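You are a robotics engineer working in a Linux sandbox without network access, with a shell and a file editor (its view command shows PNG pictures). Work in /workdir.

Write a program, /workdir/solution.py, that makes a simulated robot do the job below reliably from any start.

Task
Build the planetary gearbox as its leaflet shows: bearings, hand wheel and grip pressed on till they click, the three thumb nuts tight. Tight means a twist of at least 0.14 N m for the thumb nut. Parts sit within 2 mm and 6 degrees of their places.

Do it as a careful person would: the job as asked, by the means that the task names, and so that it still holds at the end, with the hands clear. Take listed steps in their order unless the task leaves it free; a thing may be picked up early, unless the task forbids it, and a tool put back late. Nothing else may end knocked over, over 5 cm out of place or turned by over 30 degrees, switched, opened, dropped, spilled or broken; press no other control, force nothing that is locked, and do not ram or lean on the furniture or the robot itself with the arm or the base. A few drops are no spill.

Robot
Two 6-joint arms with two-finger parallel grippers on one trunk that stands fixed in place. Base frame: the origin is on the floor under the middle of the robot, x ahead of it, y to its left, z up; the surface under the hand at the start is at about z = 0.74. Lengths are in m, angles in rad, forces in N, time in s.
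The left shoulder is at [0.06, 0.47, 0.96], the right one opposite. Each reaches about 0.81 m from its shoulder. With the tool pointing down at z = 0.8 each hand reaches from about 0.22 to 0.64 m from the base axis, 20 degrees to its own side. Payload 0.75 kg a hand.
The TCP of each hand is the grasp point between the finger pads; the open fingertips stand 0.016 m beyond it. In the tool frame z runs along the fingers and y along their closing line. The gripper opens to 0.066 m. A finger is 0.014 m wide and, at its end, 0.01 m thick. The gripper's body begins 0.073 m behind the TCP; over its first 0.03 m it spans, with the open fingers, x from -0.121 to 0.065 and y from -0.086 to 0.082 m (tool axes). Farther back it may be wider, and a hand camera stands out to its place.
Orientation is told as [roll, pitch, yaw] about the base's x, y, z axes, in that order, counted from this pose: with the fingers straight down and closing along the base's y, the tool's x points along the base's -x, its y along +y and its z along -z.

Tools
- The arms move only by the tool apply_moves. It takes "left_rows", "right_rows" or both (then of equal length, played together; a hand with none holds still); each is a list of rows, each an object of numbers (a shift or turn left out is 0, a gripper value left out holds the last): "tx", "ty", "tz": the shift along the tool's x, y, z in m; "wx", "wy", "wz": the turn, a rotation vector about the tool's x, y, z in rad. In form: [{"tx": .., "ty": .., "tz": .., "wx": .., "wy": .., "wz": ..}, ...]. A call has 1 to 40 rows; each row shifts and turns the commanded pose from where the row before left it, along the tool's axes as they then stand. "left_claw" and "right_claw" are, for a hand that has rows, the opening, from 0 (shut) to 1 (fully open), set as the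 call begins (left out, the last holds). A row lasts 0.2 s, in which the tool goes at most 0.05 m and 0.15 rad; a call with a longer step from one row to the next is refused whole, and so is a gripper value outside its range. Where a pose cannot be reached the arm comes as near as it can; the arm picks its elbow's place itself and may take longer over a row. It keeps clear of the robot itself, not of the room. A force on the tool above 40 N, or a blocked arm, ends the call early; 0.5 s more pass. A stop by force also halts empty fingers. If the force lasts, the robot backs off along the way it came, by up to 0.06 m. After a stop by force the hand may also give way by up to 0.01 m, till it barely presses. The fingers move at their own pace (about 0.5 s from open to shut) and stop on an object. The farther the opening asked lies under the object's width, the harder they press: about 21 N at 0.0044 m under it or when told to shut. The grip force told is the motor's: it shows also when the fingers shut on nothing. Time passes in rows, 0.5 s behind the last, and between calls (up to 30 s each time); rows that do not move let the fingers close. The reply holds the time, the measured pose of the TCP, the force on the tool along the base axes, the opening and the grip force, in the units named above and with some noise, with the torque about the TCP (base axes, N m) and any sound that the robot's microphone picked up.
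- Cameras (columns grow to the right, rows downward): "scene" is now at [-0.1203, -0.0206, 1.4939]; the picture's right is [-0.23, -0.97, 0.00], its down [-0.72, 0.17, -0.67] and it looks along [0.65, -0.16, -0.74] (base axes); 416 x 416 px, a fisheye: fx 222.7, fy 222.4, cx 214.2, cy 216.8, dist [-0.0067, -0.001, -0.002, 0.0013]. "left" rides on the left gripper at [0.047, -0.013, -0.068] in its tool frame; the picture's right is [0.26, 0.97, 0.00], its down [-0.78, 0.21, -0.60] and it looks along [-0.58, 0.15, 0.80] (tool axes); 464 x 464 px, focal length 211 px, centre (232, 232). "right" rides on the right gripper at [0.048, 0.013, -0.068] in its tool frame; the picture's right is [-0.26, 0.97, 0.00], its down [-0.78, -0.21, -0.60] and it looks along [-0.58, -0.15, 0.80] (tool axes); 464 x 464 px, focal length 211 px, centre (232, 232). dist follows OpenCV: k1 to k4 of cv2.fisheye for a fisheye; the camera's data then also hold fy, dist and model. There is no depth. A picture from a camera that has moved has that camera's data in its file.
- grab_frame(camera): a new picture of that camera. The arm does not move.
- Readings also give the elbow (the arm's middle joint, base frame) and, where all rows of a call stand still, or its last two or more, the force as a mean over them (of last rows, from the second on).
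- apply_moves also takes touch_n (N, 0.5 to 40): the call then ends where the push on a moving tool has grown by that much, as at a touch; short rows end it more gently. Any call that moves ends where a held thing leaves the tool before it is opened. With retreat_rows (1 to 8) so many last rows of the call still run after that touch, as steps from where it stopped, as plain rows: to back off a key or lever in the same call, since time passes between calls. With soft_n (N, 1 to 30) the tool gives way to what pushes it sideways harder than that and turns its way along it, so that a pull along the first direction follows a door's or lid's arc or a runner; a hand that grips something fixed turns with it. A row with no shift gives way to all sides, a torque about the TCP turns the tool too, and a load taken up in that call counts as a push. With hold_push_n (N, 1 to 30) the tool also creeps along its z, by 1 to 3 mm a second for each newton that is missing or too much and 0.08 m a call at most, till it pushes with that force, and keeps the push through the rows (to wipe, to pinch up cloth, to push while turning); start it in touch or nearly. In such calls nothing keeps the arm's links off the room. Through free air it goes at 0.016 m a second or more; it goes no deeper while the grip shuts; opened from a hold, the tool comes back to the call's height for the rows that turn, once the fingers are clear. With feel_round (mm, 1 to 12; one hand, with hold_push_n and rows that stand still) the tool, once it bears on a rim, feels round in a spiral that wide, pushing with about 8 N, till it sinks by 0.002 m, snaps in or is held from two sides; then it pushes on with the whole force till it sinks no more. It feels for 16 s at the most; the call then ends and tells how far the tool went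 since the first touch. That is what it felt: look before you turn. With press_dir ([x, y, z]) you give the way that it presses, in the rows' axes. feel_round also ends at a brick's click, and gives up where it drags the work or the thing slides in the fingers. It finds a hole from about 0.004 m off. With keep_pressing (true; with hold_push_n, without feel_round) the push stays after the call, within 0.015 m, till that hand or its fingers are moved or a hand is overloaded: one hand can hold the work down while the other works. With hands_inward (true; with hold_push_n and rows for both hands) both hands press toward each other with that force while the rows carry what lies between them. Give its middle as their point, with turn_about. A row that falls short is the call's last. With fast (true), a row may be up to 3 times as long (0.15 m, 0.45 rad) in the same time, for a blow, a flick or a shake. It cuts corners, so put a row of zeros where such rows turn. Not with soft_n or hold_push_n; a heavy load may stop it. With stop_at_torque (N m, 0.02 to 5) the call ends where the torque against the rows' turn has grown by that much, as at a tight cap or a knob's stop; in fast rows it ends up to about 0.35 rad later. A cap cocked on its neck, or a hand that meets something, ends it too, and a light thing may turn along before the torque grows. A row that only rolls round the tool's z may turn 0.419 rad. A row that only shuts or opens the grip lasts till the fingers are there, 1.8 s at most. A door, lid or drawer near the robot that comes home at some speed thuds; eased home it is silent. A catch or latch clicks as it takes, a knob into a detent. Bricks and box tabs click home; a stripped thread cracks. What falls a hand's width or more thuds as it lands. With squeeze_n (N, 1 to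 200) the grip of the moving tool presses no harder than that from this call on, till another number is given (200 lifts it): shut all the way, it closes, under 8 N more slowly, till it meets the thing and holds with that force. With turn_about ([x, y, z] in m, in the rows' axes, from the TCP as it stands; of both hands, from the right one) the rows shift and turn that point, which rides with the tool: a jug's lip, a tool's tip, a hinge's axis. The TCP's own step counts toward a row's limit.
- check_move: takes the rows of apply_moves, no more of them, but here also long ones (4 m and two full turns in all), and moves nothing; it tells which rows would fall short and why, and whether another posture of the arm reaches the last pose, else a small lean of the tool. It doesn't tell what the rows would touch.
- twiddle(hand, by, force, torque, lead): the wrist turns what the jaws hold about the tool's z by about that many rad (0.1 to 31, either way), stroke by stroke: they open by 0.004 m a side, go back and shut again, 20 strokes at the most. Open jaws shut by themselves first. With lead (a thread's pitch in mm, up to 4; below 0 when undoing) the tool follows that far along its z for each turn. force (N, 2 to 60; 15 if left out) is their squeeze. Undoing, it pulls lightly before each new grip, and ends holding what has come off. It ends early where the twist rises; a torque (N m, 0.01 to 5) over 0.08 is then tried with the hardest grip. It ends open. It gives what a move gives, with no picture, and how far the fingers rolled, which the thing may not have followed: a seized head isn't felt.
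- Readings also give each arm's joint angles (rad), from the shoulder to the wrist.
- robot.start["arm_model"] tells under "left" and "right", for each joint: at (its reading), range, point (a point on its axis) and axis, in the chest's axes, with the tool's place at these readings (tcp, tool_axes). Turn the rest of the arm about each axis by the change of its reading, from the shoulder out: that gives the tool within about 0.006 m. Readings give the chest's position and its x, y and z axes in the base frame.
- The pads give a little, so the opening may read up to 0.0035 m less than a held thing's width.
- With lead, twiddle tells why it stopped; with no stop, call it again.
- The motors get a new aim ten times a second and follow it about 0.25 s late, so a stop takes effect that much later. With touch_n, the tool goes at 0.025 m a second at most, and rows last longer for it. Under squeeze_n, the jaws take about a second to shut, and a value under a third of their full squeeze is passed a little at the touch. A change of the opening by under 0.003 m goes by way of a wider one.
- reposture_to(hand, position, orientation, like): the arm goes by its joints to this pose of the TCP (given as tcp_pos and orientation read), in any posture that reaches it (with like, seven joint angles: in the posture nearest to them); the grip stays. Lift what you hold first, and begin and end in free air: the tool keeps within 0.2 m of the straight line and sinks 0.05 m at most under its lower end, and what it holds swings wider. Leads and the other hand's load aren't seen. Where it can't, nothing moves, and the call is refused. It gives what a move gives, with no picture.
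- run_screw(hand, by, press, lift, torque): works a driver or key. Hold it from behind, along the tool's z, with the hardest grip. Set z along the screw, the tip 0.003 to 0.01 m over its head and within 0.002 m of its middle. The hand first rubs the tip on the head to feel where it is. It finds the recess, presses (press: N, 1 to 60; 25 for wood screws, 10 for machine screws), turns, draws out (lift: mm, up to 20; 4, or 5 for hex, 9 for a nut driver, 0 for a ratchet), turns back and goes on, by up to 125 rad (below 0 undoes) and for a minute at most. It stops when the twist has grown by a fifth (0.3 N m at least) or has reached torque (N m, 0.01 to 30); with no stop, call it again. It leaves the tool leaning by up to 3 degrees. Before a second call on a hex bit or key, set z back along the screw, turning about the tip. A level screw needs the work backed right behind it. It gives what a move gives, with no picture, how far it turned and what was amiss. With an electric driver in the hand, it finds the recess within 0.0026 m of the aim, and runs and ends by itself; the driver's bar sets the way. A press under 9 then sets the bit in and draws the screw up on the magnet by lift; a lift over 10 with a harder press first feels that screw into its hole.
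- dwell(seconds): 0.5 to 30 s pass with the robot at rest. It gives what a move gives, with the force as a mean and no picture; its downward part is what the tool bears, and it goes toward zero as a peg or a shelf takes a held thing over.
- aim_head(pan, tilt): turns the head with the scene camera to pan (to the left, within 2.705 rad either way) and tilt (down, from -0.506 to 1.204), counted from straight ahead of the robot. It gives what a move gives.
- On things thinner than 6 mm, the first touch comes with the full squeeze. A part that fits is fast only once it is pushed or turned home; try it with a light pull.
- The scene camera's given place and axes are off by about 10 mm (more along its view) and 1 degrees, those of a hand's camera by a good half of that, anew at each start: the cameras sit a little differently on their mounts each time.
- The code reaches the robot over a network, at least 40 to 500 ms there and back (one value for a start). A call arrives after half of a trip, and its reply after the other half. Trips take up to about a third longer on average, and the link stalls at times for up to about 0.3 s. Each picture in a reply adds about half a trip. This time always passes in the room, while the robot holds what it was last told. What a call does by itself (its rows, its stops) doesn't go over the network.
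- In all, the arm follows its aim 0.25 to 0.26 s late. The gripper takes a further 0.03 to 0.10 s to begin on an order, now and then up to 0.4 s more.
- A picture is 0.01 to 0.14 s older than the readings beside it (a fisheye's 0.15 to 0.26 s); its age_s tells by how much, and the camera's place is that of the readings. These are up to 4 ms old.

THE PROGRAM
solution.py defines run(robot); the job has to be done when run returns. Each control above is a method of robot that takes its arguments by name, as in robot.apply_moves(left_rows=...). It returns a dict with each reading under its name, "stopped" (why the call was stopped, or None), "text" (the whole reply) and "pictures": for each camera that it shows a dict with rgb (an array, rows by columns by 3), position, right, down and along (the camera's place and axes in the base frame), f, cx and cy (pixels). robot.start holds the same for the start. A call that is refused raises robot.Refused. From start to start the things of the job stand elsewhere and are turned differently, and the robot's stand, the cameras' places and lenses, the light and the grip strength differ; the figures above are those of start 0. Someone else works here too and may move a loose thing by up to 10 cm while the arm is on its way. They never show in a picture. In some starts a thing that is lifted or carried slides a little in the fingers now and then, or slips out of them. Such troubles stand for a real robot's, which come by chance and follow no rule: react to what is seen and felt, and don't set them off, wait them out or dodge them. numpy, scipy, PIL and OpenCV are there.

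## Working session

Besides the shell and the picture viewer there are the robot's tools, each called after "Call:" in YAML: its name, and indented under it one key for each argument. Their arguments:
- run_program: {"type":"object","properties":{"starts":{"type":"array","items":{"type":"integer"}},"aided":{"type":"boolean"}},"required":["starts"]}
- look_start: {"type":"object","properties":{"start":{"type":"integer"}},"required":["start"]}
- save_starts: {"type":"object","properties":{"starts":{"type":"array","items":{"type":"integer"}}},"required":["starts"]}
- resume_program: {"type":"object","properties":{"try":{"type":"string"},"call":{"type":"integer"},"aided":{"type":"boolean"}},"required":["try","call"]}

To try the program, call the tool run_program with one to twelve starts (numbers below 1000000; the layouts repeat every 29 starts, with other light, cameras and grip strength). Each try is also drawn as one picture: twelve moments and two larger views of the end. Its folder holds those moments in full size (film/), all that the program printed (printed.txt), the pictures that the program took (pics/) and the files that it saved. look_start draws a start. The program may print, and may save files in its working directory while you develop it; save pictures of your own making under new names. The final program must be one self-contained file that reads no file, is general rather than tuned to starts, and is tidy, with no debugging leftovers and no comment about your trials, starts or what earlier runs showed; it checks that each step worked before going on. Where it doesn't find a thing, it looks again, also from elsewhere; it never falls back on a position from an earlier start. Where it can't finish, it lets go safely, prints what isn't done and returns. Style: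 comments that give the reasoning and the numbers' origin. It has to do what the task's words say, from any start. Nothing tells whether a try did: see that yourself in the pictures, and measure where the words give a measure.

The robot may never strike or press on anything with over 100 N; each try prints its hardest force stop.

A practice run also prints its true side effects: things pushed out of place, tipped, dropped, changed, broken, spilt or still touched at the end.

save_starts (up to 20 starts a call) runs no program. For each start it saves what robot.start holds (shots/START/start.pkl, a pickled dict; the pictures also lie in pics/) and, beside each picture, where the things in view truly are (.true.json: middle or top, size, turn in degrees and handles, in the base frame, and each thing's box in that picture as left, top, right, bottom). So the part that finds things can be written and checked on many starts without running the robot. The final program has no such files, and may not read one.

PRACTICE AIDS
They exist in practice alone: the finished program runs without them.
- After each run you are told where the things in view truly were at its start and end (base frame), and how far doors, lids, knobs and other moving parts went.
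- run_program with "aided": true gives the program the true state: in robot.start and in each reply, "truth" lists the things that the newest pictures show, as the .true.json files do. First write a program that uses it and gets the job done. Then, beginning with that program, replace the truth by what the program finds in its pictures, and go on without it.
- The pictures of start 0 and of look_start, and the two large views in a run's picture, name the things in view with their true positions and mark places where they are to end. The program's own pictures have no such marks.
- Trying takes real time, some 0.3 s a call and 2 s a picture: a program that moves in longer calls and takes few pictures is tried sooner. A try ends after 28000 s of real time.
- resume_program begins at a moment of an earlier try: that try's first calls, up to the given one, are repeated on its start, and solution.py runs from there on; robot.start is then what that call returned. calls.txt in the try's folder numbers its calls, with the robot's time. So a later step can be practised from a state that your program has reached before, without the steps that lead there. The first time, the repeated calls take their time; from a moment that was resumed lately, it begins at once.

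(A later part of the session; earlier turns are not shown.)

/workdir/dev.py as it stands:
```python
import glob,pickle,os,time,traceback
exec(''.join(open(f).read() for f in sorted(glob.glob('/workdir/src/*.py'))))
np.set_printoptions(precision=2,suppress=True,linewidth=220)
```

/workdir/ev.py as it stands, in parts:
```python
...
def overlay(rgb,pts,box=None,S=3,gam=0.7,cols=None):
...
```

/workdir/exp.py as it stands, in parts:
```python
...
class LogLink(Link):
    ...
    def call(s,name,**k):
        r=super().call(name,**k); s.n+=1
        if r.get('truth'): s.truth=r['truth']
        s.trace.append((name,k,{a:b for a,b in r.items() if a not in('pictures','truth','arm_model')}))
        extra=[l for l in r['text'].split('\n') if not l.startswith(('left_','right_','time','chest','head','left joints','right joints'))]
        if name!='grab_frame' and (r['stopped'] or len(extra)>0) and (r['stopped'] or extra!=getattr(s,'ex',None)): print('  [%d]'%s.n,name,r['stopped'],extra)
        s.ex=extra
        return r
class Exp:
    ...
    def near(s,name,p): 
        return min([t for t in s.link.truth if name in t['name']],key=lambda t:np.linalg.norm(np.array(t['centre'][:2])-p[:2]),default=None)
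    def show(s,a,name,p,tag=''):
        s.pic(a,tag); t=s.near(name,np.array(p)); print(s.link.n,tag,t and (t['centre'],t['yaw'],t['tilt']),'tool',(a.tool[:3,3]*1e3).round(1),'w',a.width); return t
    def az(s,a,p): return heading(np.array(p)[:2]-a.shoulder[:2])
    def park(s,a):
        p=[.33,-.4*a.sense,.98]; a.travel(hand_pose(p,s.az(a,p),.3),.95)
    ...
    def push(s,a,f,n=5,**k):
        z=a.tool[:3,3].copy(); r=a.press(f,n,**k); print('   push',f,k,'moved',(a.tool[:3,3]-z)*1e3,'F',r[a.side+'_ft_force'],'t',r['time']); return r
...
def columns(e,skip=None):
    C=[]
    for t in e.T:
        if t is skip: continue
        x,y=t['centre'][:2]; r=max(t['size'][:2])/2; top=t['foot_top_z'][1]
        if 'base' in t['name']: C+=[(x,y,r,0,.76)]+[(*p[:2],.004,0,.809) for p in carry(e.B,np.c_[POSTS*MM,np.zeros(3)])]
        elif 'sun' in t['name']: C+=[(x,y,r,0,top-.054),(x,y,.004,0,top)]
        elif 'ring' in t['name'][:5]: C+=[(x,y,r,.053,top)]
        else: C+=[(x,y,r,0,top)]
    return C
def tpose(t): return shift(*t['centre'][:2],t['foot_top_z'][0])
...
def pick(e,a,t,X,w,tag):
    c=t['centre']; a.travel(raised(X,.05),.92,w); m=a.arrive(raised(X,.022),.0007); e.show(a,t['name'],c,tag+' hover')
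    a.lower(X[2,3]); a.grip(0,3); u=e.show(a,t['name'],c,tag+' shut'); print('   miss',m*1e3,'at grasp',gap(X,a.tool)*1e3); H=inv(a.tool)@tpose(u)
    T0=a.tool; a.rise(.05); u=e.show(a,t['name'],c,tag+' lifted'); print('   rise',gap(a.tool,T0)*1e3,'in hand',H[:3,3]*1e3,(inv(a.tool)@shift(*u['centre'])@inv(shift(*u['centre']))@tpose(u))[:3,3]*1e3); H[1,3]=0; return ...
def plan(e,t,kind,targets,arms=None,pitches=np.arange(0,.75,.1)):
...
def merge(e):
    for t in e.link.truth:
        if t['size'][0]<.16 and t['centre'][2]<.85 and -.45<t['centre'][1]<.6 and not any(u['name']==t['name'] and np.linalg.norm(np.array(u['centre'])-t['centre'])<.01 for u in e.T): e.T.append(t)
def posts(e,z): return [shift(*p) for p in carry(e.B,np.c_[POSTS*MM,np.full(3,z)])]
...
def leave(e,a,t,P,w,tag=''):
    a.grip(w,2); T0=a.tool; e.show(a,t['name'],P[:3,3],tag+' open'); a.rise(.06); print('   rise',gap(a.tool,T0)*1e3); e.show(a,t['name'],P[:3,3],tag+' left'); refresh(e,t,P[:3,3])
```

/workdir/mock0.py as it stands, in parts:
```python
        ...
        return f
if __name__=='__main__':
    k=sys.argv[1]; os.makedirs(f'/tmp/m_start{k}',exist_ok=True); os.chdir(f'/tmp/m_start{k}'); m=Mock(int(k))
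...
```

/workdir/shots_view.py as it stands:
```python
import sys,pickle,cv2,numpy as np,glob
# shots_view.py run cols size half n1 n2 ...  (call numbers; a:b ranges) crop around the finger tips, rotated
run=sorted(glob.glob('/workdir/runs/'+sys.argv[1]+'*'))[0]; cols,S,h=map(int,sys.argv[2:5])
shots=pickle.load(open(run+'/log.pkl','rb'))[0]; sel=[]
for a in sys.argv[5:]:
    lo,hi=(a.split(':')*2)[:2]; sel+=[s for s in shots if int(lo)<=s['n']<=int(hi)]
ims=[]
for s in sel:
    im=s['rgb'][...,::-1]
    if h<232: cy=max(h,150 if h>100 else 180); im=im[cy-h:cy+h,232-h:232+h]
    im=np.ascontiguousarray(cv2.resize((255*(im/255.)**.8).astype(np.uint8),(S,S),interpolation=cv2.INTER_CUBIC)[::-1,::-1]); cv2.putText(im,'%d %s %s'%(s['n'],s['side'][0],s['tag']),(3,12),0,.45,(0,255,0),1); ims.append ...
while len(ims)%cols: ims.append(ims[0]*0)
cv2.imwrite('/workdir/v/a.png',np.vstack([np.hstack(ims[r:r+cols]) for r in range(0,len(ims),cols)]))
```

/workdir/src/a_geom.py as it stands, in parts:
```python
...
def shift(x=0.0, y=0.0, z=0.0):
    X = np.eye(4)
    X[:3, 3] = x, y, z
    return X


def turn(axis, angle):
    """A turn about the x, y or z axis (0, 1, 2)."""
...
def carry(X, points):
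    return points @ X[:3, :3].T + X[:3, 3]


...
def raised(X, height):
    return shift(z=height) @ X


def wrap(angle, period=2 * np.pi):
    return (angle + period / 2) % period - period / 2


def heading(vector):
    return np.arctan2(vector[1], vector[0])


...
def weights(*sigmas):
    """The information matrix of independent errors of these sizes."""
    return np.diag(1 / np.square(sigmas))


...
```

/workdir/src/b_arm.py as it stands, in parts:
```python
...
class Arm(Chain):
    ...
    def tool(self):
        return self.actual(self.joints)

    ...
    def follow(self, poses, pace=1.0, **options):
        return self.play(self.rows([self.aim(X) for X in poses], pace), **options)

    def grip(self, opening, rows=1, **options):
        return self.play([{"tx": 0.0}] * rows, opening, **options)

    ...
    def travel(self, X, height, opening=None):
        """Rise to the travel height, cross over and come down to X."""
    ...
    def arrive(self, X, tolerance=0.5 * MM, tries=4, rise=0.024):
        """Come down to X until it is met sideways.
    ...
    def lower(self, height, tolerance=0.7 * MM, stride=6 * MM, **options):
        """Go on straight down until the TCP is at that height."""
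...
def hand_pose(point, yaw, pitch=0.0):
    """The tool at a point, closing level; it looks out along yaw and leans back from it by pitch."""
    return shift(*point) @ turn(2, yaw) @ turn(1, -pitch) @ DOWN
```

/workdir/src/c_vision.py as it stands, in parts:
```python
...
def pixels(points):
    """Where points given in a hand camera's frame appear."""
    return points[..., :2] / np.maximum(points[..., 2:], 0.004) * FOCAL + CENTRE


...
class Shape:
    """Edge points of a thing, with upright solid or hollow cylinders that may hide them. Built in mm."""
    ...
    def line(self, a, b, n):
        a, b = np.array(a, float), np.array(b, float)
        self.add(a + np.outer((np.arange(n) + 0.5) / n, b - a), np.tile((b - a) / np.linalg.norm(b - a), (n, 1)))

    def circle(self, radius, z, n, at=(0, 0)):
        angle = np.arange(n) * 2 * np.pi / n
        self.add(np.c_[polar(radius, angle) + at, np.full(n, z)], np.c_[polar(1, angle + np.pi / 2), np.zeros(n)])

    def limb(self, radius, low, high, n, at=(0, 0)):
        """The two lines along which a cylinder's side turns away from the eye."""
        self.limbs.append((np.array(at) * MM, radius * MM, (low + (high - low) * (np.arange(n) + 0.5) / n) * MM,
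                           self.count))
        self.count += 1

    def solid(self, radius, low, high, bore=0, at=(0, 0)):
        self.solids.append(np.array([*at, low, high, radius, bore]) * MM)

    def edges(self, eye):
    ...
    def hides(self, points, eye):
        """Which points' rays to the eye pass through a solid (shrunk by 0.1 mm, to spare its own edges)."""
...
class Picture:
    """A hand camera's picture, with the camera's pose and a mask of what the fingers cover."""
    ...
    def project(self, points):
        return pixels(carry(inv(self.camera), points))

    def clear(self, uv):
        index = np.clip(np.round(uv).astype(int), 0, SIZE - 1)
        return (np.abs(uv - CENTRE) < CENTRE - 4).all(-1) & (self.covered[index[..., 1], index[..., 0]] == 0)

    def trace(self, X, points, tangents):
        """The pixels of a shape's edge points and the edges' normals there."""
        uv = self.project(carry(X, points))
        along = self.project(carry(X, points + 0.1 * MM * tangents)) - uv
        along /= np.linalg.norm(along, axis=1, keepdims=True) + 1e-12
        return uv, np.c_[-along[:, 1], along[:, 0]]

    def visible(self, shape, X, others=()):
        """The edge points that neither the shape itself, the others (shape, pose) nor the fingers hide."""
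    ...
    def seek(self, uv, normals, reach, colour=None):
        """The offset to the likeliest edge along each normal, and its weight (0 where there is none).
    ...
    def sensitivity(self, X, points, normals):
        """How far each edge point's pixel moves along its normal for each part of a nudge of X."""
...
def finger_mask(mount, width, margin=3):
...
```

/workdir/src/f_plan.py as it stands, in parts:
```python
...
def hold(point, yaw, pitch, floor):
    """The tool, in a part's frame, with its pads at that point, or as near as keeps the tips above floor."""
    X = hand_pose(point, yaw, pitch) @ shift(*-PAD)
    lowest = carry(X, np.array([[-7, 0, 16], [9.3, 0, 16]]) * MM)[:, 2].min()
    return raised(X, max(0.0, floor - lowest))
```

View /workdir/v/a.png

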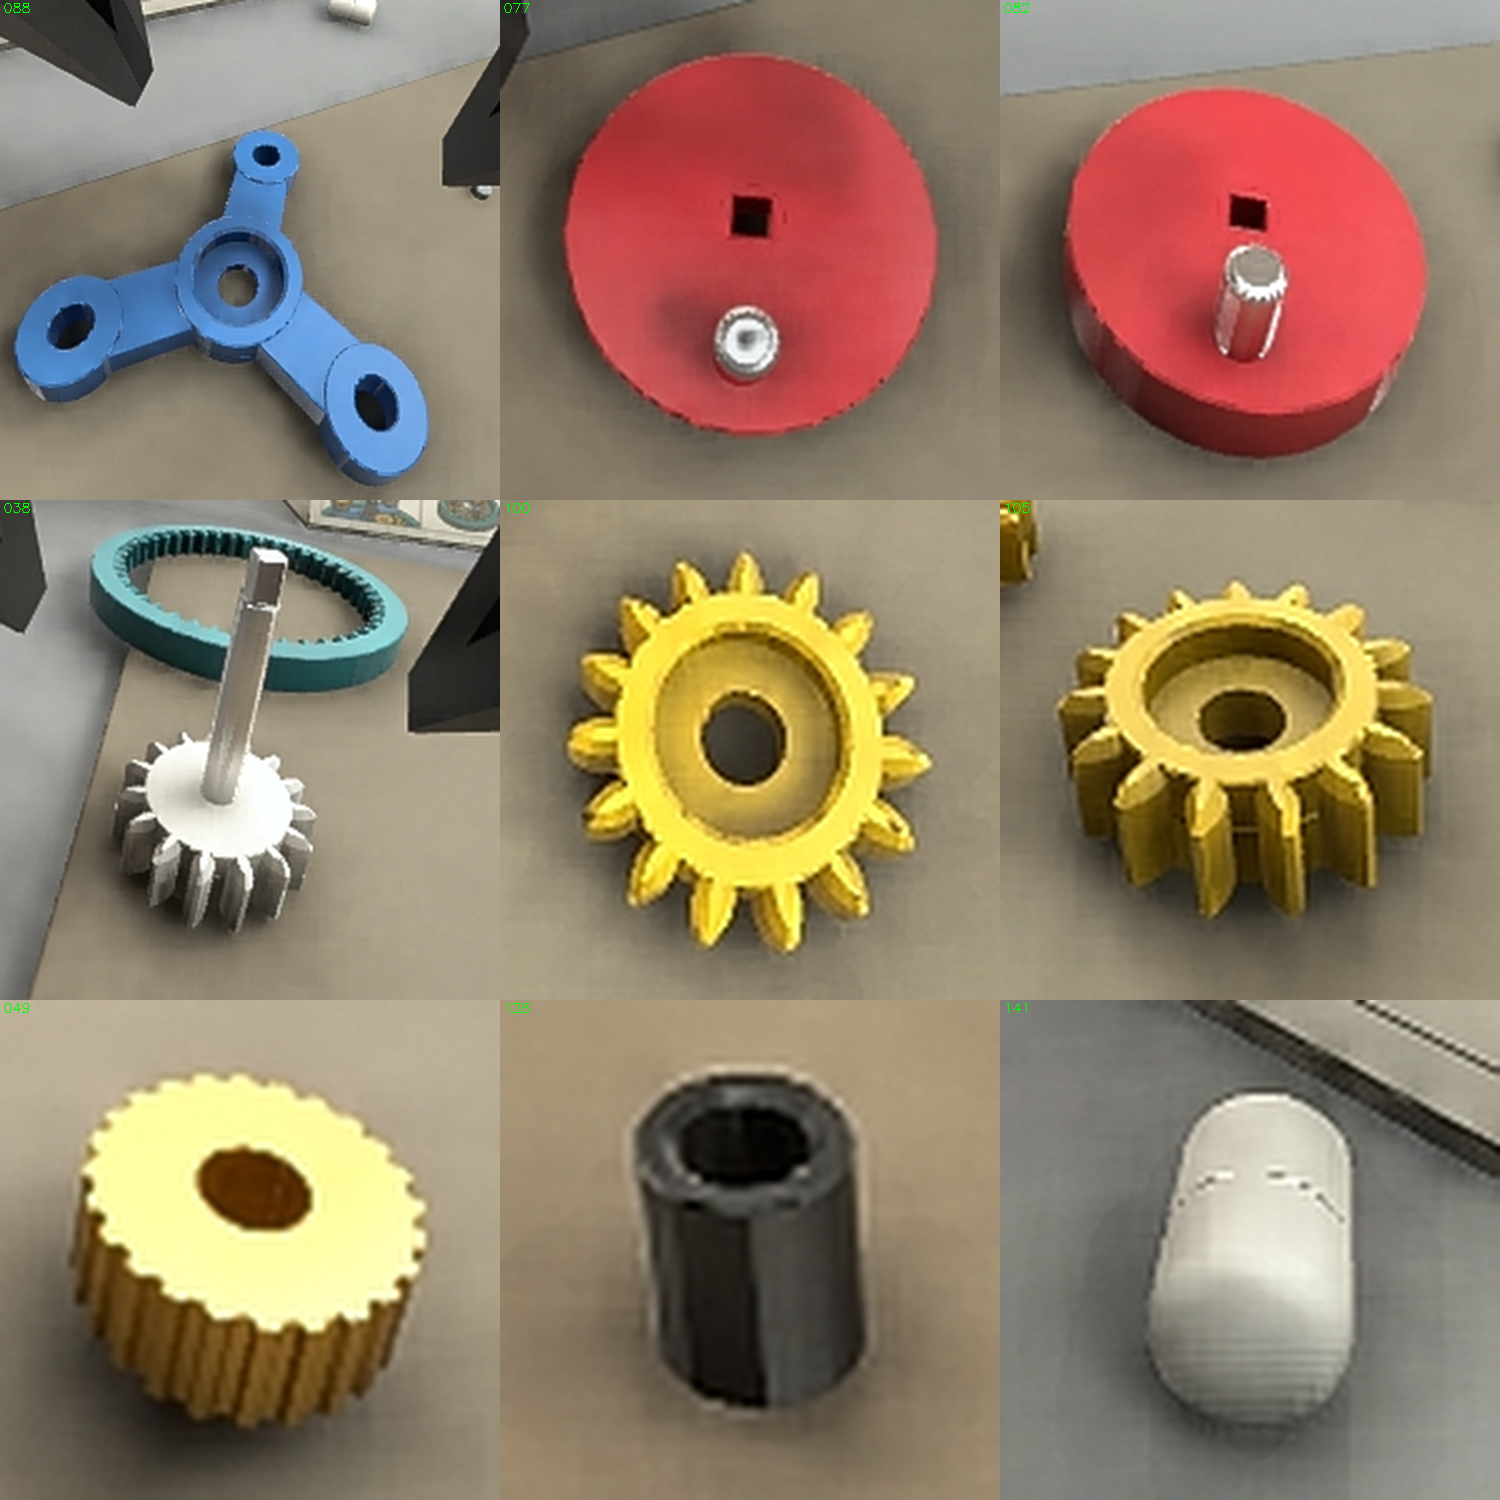

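```bash
cd /workdir; cat > dims.py <<'E'
from dev import *
from ev import overlay
def tube(s,r,b,z0,z1,n=36,at=(0,0),low=True):
    s.circle(r,z1,n,at); s.limb(r,z0+.5,z1-.5,max(2,int((z1-z0)/2)),at); s.solid(r,z0,z1,b,at)
    if low: s.circle(r,z0,n,at)
def carrier(p):
    hub,boss,arm,pock,hole,bore,floor,h=p; s=Shape(); tube(s,hub,pock,0,h,36); s.circle(pock,h,30); s.circle(bore,floor,14); s.solid(hub,0,floor,bore)
    for k,post in enumerate(POSTS):
        tube(s,boss,hole,0,h,28,post); s.circle(hole,h,14,post); u=post/37.5; v=np.array([-u[1],u[0]])
        for sg in(-1,1):
            for z in(0,h): s.line([*(u*15+sg*arm*v),z],[*(u*28+sg*arm*v),z],6)
        for d in(16,19,22,25,28): s.solid(7,0,h,at=u*d)
    return s
def wheel(p):
    r,h,sq,R,pr,pt,ptr=p; s=Shape(); tube(s,r,0,0,h,60); c=np.array([[1,1],[-1,1],[-1,-1],[1,-1]])*sq
    for k in range(4): s.line([*c[k],h],[*c[k-1],h],3)
    s.circle(pr,h,12,(R,0)); s.limb(pr,h+1,20,5,(R,0)); s.circle(ptr,pt,12,(R,0)); s.solid(3.5,h,21,at=(R,0)); return s
def teeth(s,root,tip,wr,wm,z0,z1,n=15):
    for k in range(n):
        R=turn(2,k*2*np.pi/n)
        for sg in(-1,1):
            for z in(z0,z1):
                s.line(carry(R,np.array([root+.5,sg*wr,z])),carry(R,np.array([18.75,sg*wm,z])),1); s.line(carry(R,np.array([18.75,sg*wm,z])),carry(R,np.array([tip,sg*.3,z])),1)
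        s.solid(1.5,z0,z1,at=R[:2,0]*17); s.solid(1.3,z0,z1,at=R[:2,0]*19)
def planet(p):
    root,pock,bore,floor,tip,wr,wm,z1,z0=p; s=Shape(); s.circle(root,14,30); s.circle(pock,14,40); s.circle(bore,floor,20); s.solid(root,0,14,pock); s.solid(root,0,floor,bore); teeth(s,root,tip,wr,wm,z0,z1); return s
def sun(p):
    root,sh,top,sq,neck,tip,wr,wm,z1,z0=p; s=Shape(); s.circle(root,14,30); s.solid(root,0,14); s.limb(sh,16,56,14); s.solid(sh,14,neck); s.circle(sh,neck,10); c=np.array([[1,1],[-1,1],[-1,-1],[1,-1]])*sq
    for k in range(4): s.line([*c[k],top],[*c[k-1],top],3); s.line([*c[k],neck+1],[*c[k],top-1],3)
    s.solid(sq,neck,top); teeth(s,root,tip,wr,wm,z0,z1); return s
def bearing(p):
    r,so,si,b,h=p; s=Shape(); tube(s,r,b,0,h,30); s.circle(so,h,30); s.circle(si,h,20); s.circle(b,h,14); return s
def spacer(p):
    r,b,h=p; s=Shape(); tube(s,r,b,0,h,24); s.circle(b,h,14); return s
def nut(p):
    r,b,h=p; s=Shape(); tube(s,r,b,0,h,40); s.circle(b,h,16); return s
def ring(p):
    r,root,tip,z1=p; s=Shape(); s.circle(r,14,120); s.circle(r,0,90); s.solid(r,0,14,57)
    for k in range(45):
        R=turn(2,k*2*np.pi/45)
        for sg in(-1,1): s.line(carry(R,np.array([root,sg*2.3,z1])),carry(R,np.array([tip,sg*.6,z1])),2)
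    return s
M={'three':(carrier,[15,10.5,7,11.3,4.6,5,4,10]),'hand wheel':(wheel,[27,10,3,17,3.8,22,3]),'planet':(planet,[15.6,11.3,5,8,21,1.7,1.6,12.5,1.5]),'sun':(sun,[15.6,4,68,2.8,60,21,1.7,1.6,12.5,1.5]),'ball':(bearing,[11,9.5,5.8,4.2,7]),'spacer':(spacer,[7,4.4,16]),'thumb':(nut,[12.3,4.3,14]),'ring':(ring,[68,59,54,13])}
def load(runs):
    return [s for r in runs for s in pickle.load(open(glob.glob(f'runs/{r}*')[0]+'/log.pkl','rb'))[0]]
def pic(s): return Picture(s['rgb'],s['camera'],finger_mask(s['mount'],s['width']))
def refine(make,p,items,iters=6,step=.01,trust=weights(.005,.005,.2,.002,.002,.0005),damp=4.):
    p=np.array(p,float)
    for it in range(iters):
        s=make(p); S=[make(p+step*e) for e in np.eye(len(p))]; A=np.eye(len(p))*damp; b=np.zeros(len(p)); rs=[]
        for d in items:
            P=d['pic']; f=P.fit(s,d['X'],trust,(3,2) if it<2 else (2,),guess=d['X0']); d['X']=X=f.pose; d['share']=f.share
            eye=carry(inv(X),P.camera[:3,3]); pts,T,I=s.edges(eye); v=P.clear(P.project(carry(X,pts)))&~s.hides(pts,eye)
            uv,n=P.trace(X,pts[v],T[v]); r,wt=P.seek(uv,n,2); J=P.sensitivity(X,pts[v],n)
            K=np.array([((P.project(carry(X,q.edges(eye)[0][v]))-uv)*n).sum(1)/step for q in S]).T
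            w=wt/(1+(r/.6)**2)/.16; Hi=np.linalg.inv(J.T@(J*w[:,None])+trust); B=K.T@(J*w[:,None])
            A+=K.T@(K*w[:,None])-B@Hi@B.T; b+=K.T@(w*r)-B@Hi@(J.T@(w*r)+trust@gap(d['X0'],X)); rs.append(np.c_[I[v],r,wt])
        p=p+np.linalg.solve(A,b)*1.3
    print(p,'share',np.mean([d['share'] for d in items]).round(2),'+-',np.sqrt(np.diag(np.linalg.inv(A))))
    return p
def sheet(make,p,items,cols=5,S=310):
    s=make(p); out=[]
    for d in items:
        P=d['pic']; pts=P.visible(s,d['X'])[0]; uv=P.project(carry(d['X'],pts)); c=((uv.min(0)+uv.max(0))/2).astype(int); h=int(np.ptp(uv,axis=0).max()*.6+4)
        out.append(cv2.resize(overlay(P.rgb,[uv],(c[0]-h,c[1]-h,c[0]+h,c[1]+h),S/2/h,.8),(S,S)))
    return out
def save(out,cols=5):
    while len(out)%cols: out.append(out[0]*0)
    cv2.imwrite('v/a.png',np.vstack([np.hstack(out[r:r+cols]) for r in range(0,len(out),cols)]))
if __name__=='__main__':
    shots=[s for s in load(['013','014']) if s['tag']!='cal']; out=[]
    for name,(make,p) in M.items():
        items=[]
        for s in shots:
            for t in s['truth']:
                if t['name'].startswith(name) and t['foot_top_z'][0]<.757 and t['tilt']<2:
                    X=shift(*t['centre'][:2],t['foot_top_z'][0])@turn(2,np.radians(t['yaw'])); P=pic(s); c=carry(inv(s['camera']),X[:3,3])
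                    if c[2]>.03 and np.linalg.norm(c)<(.3 if name in('three','ring','hand wheel') else .17) and P.clear(pixels(c)) and len(items)<14:
                        sh=make(p); per={'three':2*np.pi/3,'hand wheel':2*np.pi,'planet':2*np.pi/15,'sun':2*np.pi/15,'ring':2*np.pi/45}.get(name,0)
                        C=[X@turn(2,a) for a in (np.arange(4)*np.pi/2 if per>1 else np.arange(4)*per/4 if per else [0])]
                        if name=='three': C+=[Y@shift(x=-.0094) for Y in C]
                        F=[P.fit(sh,Y,weights(.005,.005,.05,.002,.002,.001),(4,3,2)) for Y in C]; k=np.argmax([f.share for f in F]); f=F[k]
                        if f.seen>20: items.append(dict(pic=P,X=f.pose,X0=C[k],k=k))
        print(name,len(items),[int(d['k']) for d in items])
        if items: p=refine(make,p,items); out+=sheet(make,p,sorted(items,key=lambda d:np.linalg.norm((inv(d['pic'].camera)@d['X'])[:3,3]))[:3])
    save(out)
E
time python3 dims.py
```

```text
three 1 [5]
[15.88 10.5   8.03 10.16  3.96  4.9   3.75  9.35] share 0.83 +- [0.18 0.11 0.17 0.17 0.15 0.48 0.38 0.12]
hand wheel 0 []
planet 7 [0, 0, 0, 0, 0, 0, 0]
[15.42 11.74  5.07  7.96 20.99  2.04  1.93 12.35  1.79] share 0.78 +- [0.05 0.04 0.02 0.05 0.35 0.26 0.26 0.05 0.1 ]
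sun 2 [0, 0]
[15.86  3.73 68.02  2.26 61.48 21.04  1.33  1.31 14.6  -0.87] share 0.82 +- [0.08 0.05 0.29 0.05 0.33 0.42 0.22 0.21 0.26 0.4 ]
ball 14 [0, 0, 0, 0, 0, 0, 0, 0, 0, 0, 0, 0, 0, 0]
[10.9   9.23  5.77  4.25  6.64] share 0.92 +- [0.02 0.02 0.02 0.02 0.05]
spacer 1 [0]
[ 6.99  4.4  15.58] share 0.71 +- [0.12 0.5  0.33]
thumb 2 [0, 0]
[12.57  4.1  13.79] share 0.41 +- [0.08 0.09 0.49]
ring 5 [0, 3, 0, 1, 1]
[68.25 58.99 53.97 12.17] share 0.81 +- [0.18 0.48 0.25 0.17]
real	0m6.880s
user	0m6.495s
sys	0m0.510s
```

View /workdir/v/a.png

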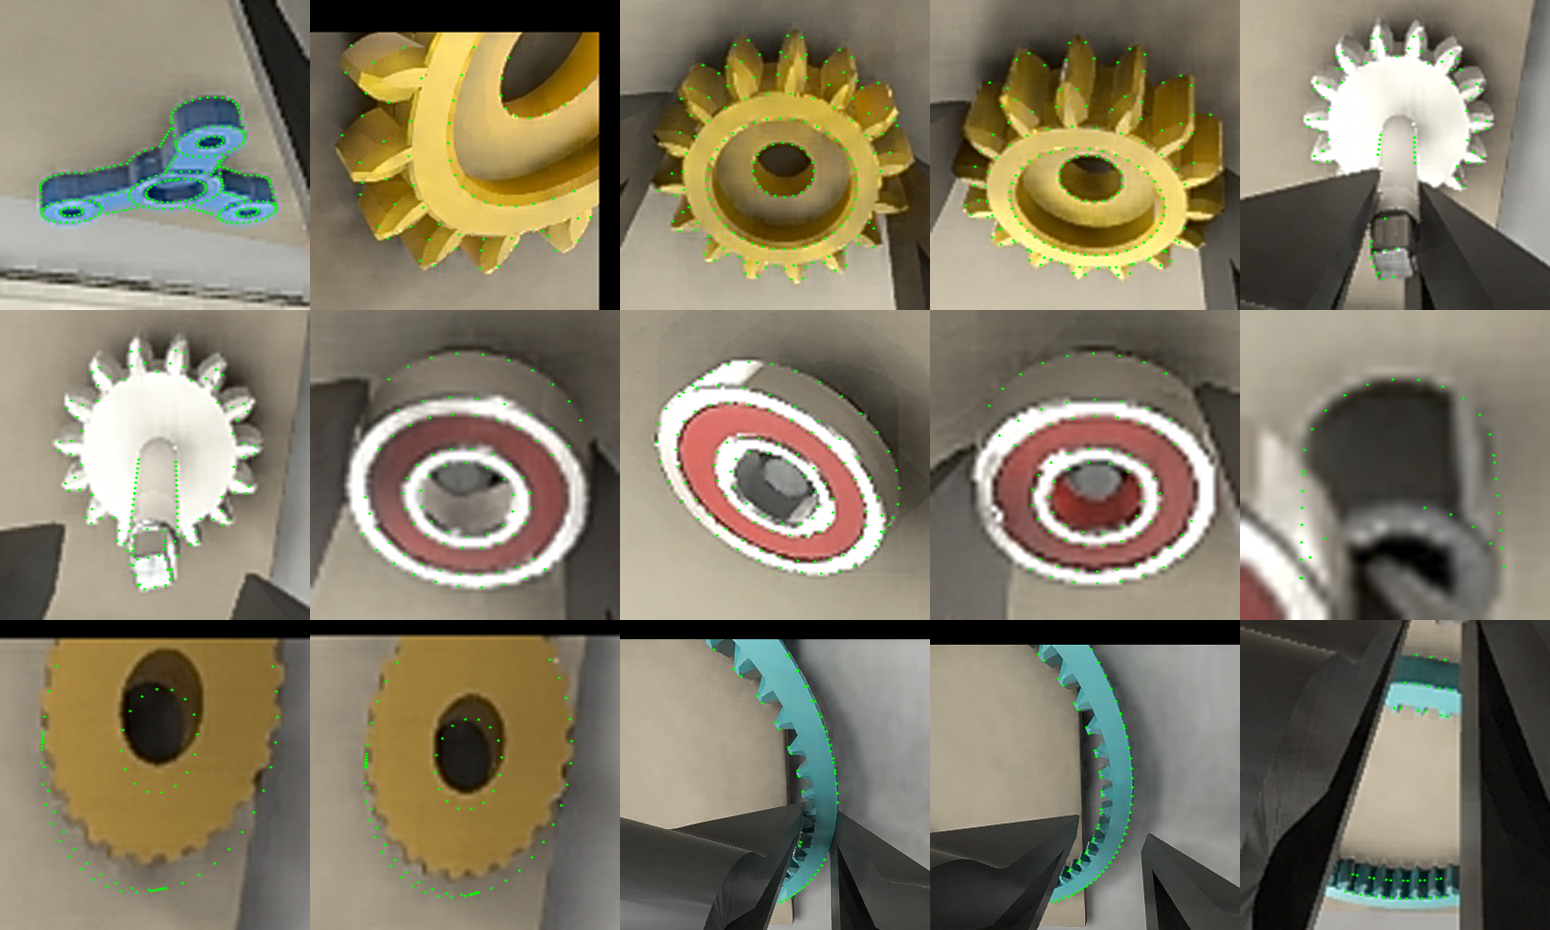

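```bash
cd /workdir; cat >> exp.py <<'E'
import dims
SH={'three':dims.carrier([15.3,10.5,7.3,11.3,4.5,5,4,10]),'wheel':dims.wheel([27,10,3,17,3.8,22,3])}
def carry_to(e,a,t,H,Y,P,top,off=(0,0),tag='',gap_=.011):
    X=Y.copy(); X[:3,3]+=P[:3,3]+[*off,0]-(Y@H)[:3,3]; Xh=raised(X,top+gap_-P[2,3])
    a.travel(raised(Xh,.025),.93); m=a.arrive(Xh); u=e.show(a,t['name'],P[:3,3],tag+' above'); print('   target',P[:3,3]*1e3,'miss',m*1e3); return X
def snap_in(e,a,t,P,X,top,w,force=12,narrow=.0115):
    a.grip(w,2); e.show(a,t['name'],P[:3,3],'open'); z=top+a.tool[2,3]-carry(a.tool,np.array([[-7,0,16],[9.3,0,16]])*MM)[:,2].min()
    Z=X.copy(); Z[2,3]=z+.012; a.follow([Z]); a.grip(narrow,2); a.lower(z+.003); print('   before press',gap(X,a.tool)*1e3)
    e.push(a,force,8); e.show(a,t['name'],P[:3,3],'pressed')
def use(e,a):
    for o in e.arms:
        if o is not a and o.tool[2,3]<.95: e.park(o)
def bearing(e,t,free,top):
    a,X,Y,P,w=plan(e,t,'bearing',[raised(f,.007) for f in free]); P=raised(P,-.007); use(e,a)
    H=pick(e,a,t,X,w,'bearing'); X=carry_to(e,a,t,H,Y,P,top,tag='bearing'); a.lower(X[2,3]+top-P[2,3]+.002); e.push(a,3,5); e.show(a,'bearing',P[:3,3],'on post'); a.lower(X[2,3]+.011); e.show(a,'bearing',P[:3,3],'down')
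    snap_in(e,a,t,P,X,P[2,3]+.0095,.028); leave(e,a,t,P,.02,'bearing'); e.save(); return P
def spacer(e,t,free,top):
    a,X,Y,P,w=plan(e,t,'spacer',free); use(e,a)
    H=pick(e,a,t,X,w,'spacer'); X=carry_to(e,a,t,H,Y,P,top,tag='spacer'); a.lower(X[2,3]+top-P[2,3]+.002); e.push(a,3,5); e.show(a,'spacer',P[:3,3],'on post'); a.lower(X[2,3]+.004); e.push(a,3,4); leave(e,a,t,P,.022,'spacer'); e.save(); return P
E
sed -i "s/'chest','head',/'chest','head','stops so',/" exp.py
cat > solution.py <<'E'
import sys; sys.path.insert(0,'/workdir')
from exp import *
@guard
def run(robot,box):
    e=Exp(robot,'/workdir/runs/014_start0/state228.pkl'); box.append(e)
    free=[f for f in posts(e,.019) if f[1,3]<.12]
    for t in sorted([t for t in e.T if 'bearing' in t['name'] and t['centre'][1]<0],key=lambda t:-t['centre'][1])[:2]:
        P=bearing(e,t,free,.809); free=[f for f in free if np.linalg.norm(f-P)>.001]
    a=e.L; t=[t for t in e.T if t['name']=='ring gear'][0]; use(e,a)
    G=shift(y=.061)@hold([0,0,.008],0,0,.002); X=tpose(t)@turn(2,e.az(a,t['centre']))@G
    H=pick(e,a,t,X,.03,'ring'); H=inv(a.tool)@tpose(e.near('ring gear',np.array(t['centre']))); print(H[:3,3]); e.save()
    P=raised(shift(*e.B[:3,3]),.012); yaws=heading(e.B[:,0])+np.pi/3+np.arange(3)*2*np.pi/3-np.pi/2; yaw=min(yaws,key=lambda y:abs(wrap(y-e.az(a,P[:3,3])))); Y=P@turn(2,yaw)@G
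    X=carry_to(e,a,t,H,Y,P,.774,tag='ring'); a.lower(X[2,3]+.016); e.push(a,3,10); e.show(a,'ring gear',P[:3,3],'pushed'); leave(e,a,t,P,.025,'ring'); e.save()
    free=posts(e,.0275)
    for t in sorted([t for t in e.T if 'spacer' in t['name']],key=lambda t:-t['centre'][1])[:3]:
        P=spacer(e,t,free,.809); free=[f for f in free if f is not P]
    a=e.L; use(e,a); t=[t for t in e.T if 'three' in t['name']][0]; C=tpose(t)@turn(2,np.radians(t['yaw']+90))@shift(x=-.0094)
    p=C[:3,3]+[-.02,.04,.1]; a.travel(hand_pose(p,e.az(a,p),.4),.93,.066); f=e.pic(a,'carrier').fit(SH['three'],C,weights(.005,.005,.05,.003,.003,.001)); print(gap(f.pose,C)*1e3,f.share); merge(e); print([(t['name'],t['centre'],t['yaw']) for t in e.link.truth]); e.keep=f.pose; e.save()
E
```

```text
(no output)
```

Call:
resume_program:
  try: "014_start0"
  call: 228
  aided: true

```text
start 0: the program ran to its end; ended at 762 s after 204 calls; force stops 4, the hardest at 48 N; side effects: none; picture: runs/015_start0/film.png
truly, at the start (base frame, m): gearbox base middle [0.337, 0.11, 0.778], turned -1.0 degrees; sun gear middle [0.359, 0.411, 0.782], turned -165.0 degrees; planet gear middle [0.498, -0.356, 0.747], turned -103.0 degrees; planet gear middle [0.317, -0.112, 0.755], turned 61.0 degrees; planet gear middle [0.32, -0.041, 0.755], turned 6.0 degrees; ring gear middle [0.488, 0.398, 0.755], turned 21.0 degrees; three-armed carrier middle [0.536, 0.051, 0.753], turned 113.0 degrees; spacer middle [0.395, 0.252, 0.756], turned 24.0 degrees; spacer middle [0.494, -0.198, 0.756], turned 85.0 degrees; spacer middle [0.532, -0.127, 0.756], turned -100.0 degrees; spacer middle [0.439, -0.023, 0.756], turned 71.0 degrees; ball bearing middle [0.405, -0.034, 0.758],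 turned -89.0 degrees; ball bearing middle [0.405, -0.09, 0.758], turned -89.0 degrees; ball bearing middle [0.406, -0.146, 0.758], turned -89.0 degrees; ball bearing middle [0.407, -0.202, 0.758], turned -89.0 degrees; thumb nut middle [0.442, 0.256, 0.755], turned 124.0 degrees
truly, at the end (base frame, m): gearbox base middle [0.339, 0.111, 0.778], turned -1.0 degrees; sun gear middle [0.329, 0.084, 0.794], turned 152.0 degrees; planet gear middle [0.305, 0.092, 0.789], turned -106.0 degrees; planet gear middle [0.34, 0.148, 0.767], turned 31.0 degrees; ring gear middle [0.341, 0.115, 0.767], turned -32.0 degrees; three-armed carrier middle [0.537, 0.052, 0.753], turned 113.0 degrees; spacer middle [0.494, -0.198, 0.756], turned 85.0 degrees; ball bearing middle [0.407, -0.202, 0.758], turned -89.0 degrees; thumb nut middle [0.303, 0.425, 0.755], turned -122.0 degrees; thumb nut middle [0.3, 0.275, 0.755], turned -89.0 degrees; hand wheel middle [0.552, 0.165, 0.759], turned 157.0 degrees; crank grip middle [0.657, -0.068, 0.748], turned -52.0 degrees; gearbox kit board middle [0.434, 0.092, 0.749], turned -89.0 degrees; gearbox leaflet middle [0.773, 0.138, 0.873], turned -85.0 degrees
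```

```bash
cd /workdir; cut -c1-200 $(ls -d runs/* | tail -1)/out.txt | grep -v "hover\|rise \|shut\|lifted\|at grasp"; head -2 runs/014_start0/calls.txt
```

```text
plan bearing right pitch 0.2 0.0059999999999999975 0.005000000000000002
249 bearing above ([0.304, 0.088, 0.821], -83.0, 56) tool [305.   89.7 834.3] w 0.0207
   target [304.31  91.49 767.  ] miss [ 3.1   4.22  2.28 -0.83  1.69  2.43]
   push 3 {} moved [-0.81  0.2  -1.91] F [2.6, 7.4, 8.8] t 455.5
252 on post ([0.303, 0.088, 0.815], -83.0, 56) tool [303.9  89.2 824.9] w 0.0207
  [256] apply_moves stopped in row 2 (right hand): the force on the tool passed its limit at 48 N (the readings are from after the stop); the commanded pose is now the measured one ['stopped in row 2 
257 down ([0.303, 0.09, 0.809], -89.0, 44) tool [308.2  94.5 804.5] w 0.0206
259 open ([0.303, 0.09, 0.809], -89.0, 43) tool [308.8  95.4 804. ] w 0.0278
  [266] apply_moves stopped in row 2 (right hand): the force on the tool passed its limit at 47 N (the readings are from after the stop); the commanded pose is now the measured one ['stopped in row 2 
   before press [-26.82  19.92  -1.07  -3.94  -3.89 -19.77]
   push 12 {} moved [-0.09 -0.12  0.27] F [-6.2, -13.0, 17.1] t 477.5
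268 pressed ([0.304, 0.091, 0.809], -91.0, 38) tool [308.1  95.2 803.8] w 0.0207
270 bearing open ([0.304, 0.091, 0.809], -91.0, 37) tool [308.1  95.  804.1] w 0.0211
272 bearing left ([0.302, 0.091, 0.855], -91.0, 36) tool [306.2  95.1 849. ] w 0.0211
saved 272 t 482.8
plan bearing right pitch 0.30000000000000004 0.0059999999999999975 0.0006056597895267553
  [273] apply_moves None ['heard: thud']
289 bearing above ([0.37, 0.092, 0.823], -44.0, 1) tool [369.4  90.9 837.6] w 0.0206
   target [369.26  90.91 767.  ] miss [-3.85  0.47 -1.   -0.1  -0.4  -0.27]
   push 3 {} moved [ 0.87  0.41 -1.99] F [-3.5, -7.4, 8.6] t 519.1
292 on post ([0.371, 0.092, 0.811], -44.0, 1) tool [370.5  91.1 824.9] w 0.0206
295 down ([0.371, 0.091, 0.78], -45.0, 4) tool [370.4  90.8 794.3] w 0.0206
297 open ([0.37, 0.091, 0.773], -45.0, 0) tool [370.8  91.6 795.1] w 0.0274
   before press [  0.66  -6.42   6.11  -1.08   0.01 -11.07]
  [302] apply_moves None ['heard: snap']
   push 12 {} moved [ 2.04  4.06 -3.56] F [-3.5, -5.6, 16.3] t 533.9
303 pressed ([0.371, 0.092, 0.772], -44.0, 0) tool [372.4  94.5 791.9] w 0.0119
305 bearing open ([0.371, 0.092, 0.772], -44.0, 0) tool [372.1  95.2 794.8] w 0.0199
307 bearing left ([0.371, 0.092, 0.772], -44.0, 0) tool [371.7  95.5 842.9] w 0.0199
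saved 307 t 538.6
[-0.01 -0.06  0.02]
saved 320 t 562.8
327 ring above ([0.336, 0.113, 0.795], -24.0, 0) tool [387.1 144.7 804.6] w 0.0129
   target [336.96 109.95 760.  ] miss [-1.48 -2.47  0.09  0.35 -0.21 -1.1 ]
   push 3 {} moved [  0.39  -0.71 -13.07] F [2.3, -2.7, 4.6] t 583.3
330 pushed ([0.337, 0.111, 0.772], -24.0, 0) tool [388.2 143.9 781. ] w 0.0129
332 ring open ([0.337, 0.111, 0.767], -23.0, 0) tool [388.4 144.8 780.1] w 0.0248
334 ring left ([0.337, 0.111, 0.767], -23.0, 0) tool [388.3 144.3 842.4] w 0.0248
saved 334 t 587.5
plan spacer left pitch 0.0 0.0059999999999999975 0.0036999999999999503
353 spacer above ([0.339, 0.15, 0.829], -16.0, 0) tool [339.1 145.4 836.3] w 0.0131
   target [337.29 147.45 775.5 ] miss [-2.9   1.74  5.88 -0.99 -0.54  0.13]
   push 3 {} moved [-0.17 -0.94 -7.58] F [1.6, -3.8, 5.6] t 627.8
356 on post ([0.339, 0.149, 0.812], -16.0, 0) tool [338.9 145.  820. ] w 0.0131
   push 3 {} moved [-0.03  0.03 -4.59] F [2.2, -3.3, 11.3] t 633.2
361 spacer open ([0.339, 0.149, 0.783], -14.0, 0) tool [339.4 145.1 791.2] w 0.0222
363 spacer left ([0.339, 0.149, 0.783], -14.0, 0) tool [339.  144.9 850. ] w 0.0222
saved 363 t 637.8
plan spacer left pitch 0.2 0.0059999999999999975 0.003499999999999945
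384 spacer above ([0.306, 0.085, 0.837], 89.0, 2) tool [305.4  85.8 845.5] w 0.0127
   target [304.31  91.49 775.5 ] miss [21.21 13.65  6.49 -0.02  5.17 -8.91]
  [385] apply_moves stopped in row 3 (left hand): the force on the tool passed its limit at 40 N (the readings are from after the stop); the commanded pose is now the measured one ['stopped in row 3 (
   push 3 {} moved [ 1.16 -1.81 -0.24] F [0.7, -0.8, 6.7] t 685.8
387 on post ([0.312, 0.078, 0.837], 88.0, 5) tool [311.7  78.8 844.9] w 0.0127
  [389] apply_moves stopped in row 3 (left hand): the force on the tool passed its limit at 41 N (the readings are from after the stop); the commanded pose is now the measured one ['stopped in row 3 (
   push 3 {} moved [0.32 0.01 0.39] F [-3.7, 4.3, 12.5] t 692.5
392 spacer open ([0.31, 0.055, 0.781], 176.0, 92) tool [311.8  70.7 810.1] w 0.0222
394 spacer left ([0.31, 0.055, 0.781], 176.0, 92) tool [310.1  69.6 864.9] w 0.0219
saved 394 t 696.1
plan spacer right pitch 0.30000000000000004 0.0059999999999999975 0.003499999999999945
413 spacer above ([0.37, 0.091, 0.827], -47.0, 0) tool [369.7  90.5 838.1] w 0.0132
   target [369.26  90.91 775.5 ] miss [ 0.96  5.22  4.61 -0.42  0.05  0.9 ]
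   push 3 {} moved [  0.21  -0.4  -13.78] F [3.0, 4.7, 5.6] t 736.6
416 on post ([0.371, 0.091, 0.806], -47.0, 0) tool [370.3  90.  816.2] w 0.0132
   push 3 {} moved [-0.1 -0.  -0.1] F [0.2, -1.2, 7.3] t 744.9
424 spacer open ([0.371, 0.092, 0.783], -47.0, 0) tool [371.2  91.2 799.9] w 0.0223
426 spacer left ([0.371, 0.092, 0.783], -47.0, 0) tool [371.9  91.8 861.7] w 0.0223
saved 426 t 748.9
[-0.4  -4.08  1.75  0.81  2.54  1.57] 0.7866242038216561
[('gearbox base', [0.339, 0.111, 0.778], -1.0), ('sun gear', [0.329, 0.084, 0.794], 152.0), ('planet gear', [0.305, 0.092, 0.789], -106.0), ('planet gear', [0.34, 0.148, 0.767], 31.0), ('planet gear',
saved 432 t 761.4
1 2.5 s apply_moves
2 3.7 s reposture_to
```

```bash
cd /workdir; cat > tr.py <<'E'
from dev import *
import sys
run=sorted(glob.glob('/workdir/runs/'+sys.argv[1]+'*'))[0]; shots,T=pickle.load(open(run+'/log.pkl','rb')); n0=int(sys.argv[2])
for i,(n,k,r) in enumerate(T):
    if int(sys.argv[3])<=n0+i+1<=int(sys.argv[4]) and n!='grab_frame':
        s='left' if 'left_rows' in k or k.get('hand')=='left' else 'right'
        print(n0+i+1,n,s[0],len(k.get(s+'_rows',[])),{a:b for a,b in k.items() if 'rows' not in a and a not in('position','orientation','like','hand','press_dir')},r['time'],r[s+'_tcp_pos'],r[s+'_orientation'],r[s+'_ft_force'],r[s+'_grip_width'],[l for l in r['text'].split('\n') if not l.startswith(('left','right','time','chest','head','stops so'))])
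E
python3 tr.py 015 228 239 252; python3 shots_view.py 015 4 380 232 236:252 272
```

```text
240 apply_moves r 4 {} 433.6 [0.4082, -0.0935, 0.8199] [0.024, -0.183, 0.782] [0.5, 1.1, -9.2] 0.0206 []
242 apply_moves r 10 {} 437.2 [0.3041, 0.0874, 0.9303] [0.024, -0.173, 0.635] [-11.1, -25.6, -5.7] 0.0206 []
243 reposture_to r 0 {} 438.3 [0.3041, 0.0889, 0.9282] [0.024, -0.173, 0.632] [-9.5, -25.8, -4.7] 0.0206 []
244 apply_moves r 4 {} 440.0 [0.3036, 0.0885, 0.8589] [0.024, -0.168, 0.627] [1.9, 4.8, 5.2] 0.0206 []
245 apply_moves r 10 {} 442.9 [0.3047, 0.0896, 0.8397] [0.031, -0.177, 0.625] [2.3, 9.2, 12.3] 0.0207 []
246 apply_moves r 10 {} 445.8 [0.3061, 0.0903, 0.8383] [0.032, -0.174, 0.63] [1.9, 11.0, 13.4] 0.0208 []
247 apply_moves r 10 {} 448.7 [0.3075, 0.0856, 0.8293] [0.019, -0.169, 0.627] [1.5, 4.4, 5.4] 0.0207 []
248 apply_moves r 10 {} 451.6 [0.3071, 0.0866, 0.8336] [0.021, -0.175, 0.628] [1.0, 4.6, 5.0] 0.0207 []
250 apply_moves r 2 {} 453.6 [0.3068, 0.0859, 0.8261] [0.023, -0.169, 0.623] [1.3, 6.3, 3.9] 0.0207 []
251 apply_moves r 5 {'hold_push_n': 3} 455.5 [0.306, 0.0861, 0.8242] [0.024, -0.168, 0.623] [2.6, 7.4, 8.8] 0.0207 []
```

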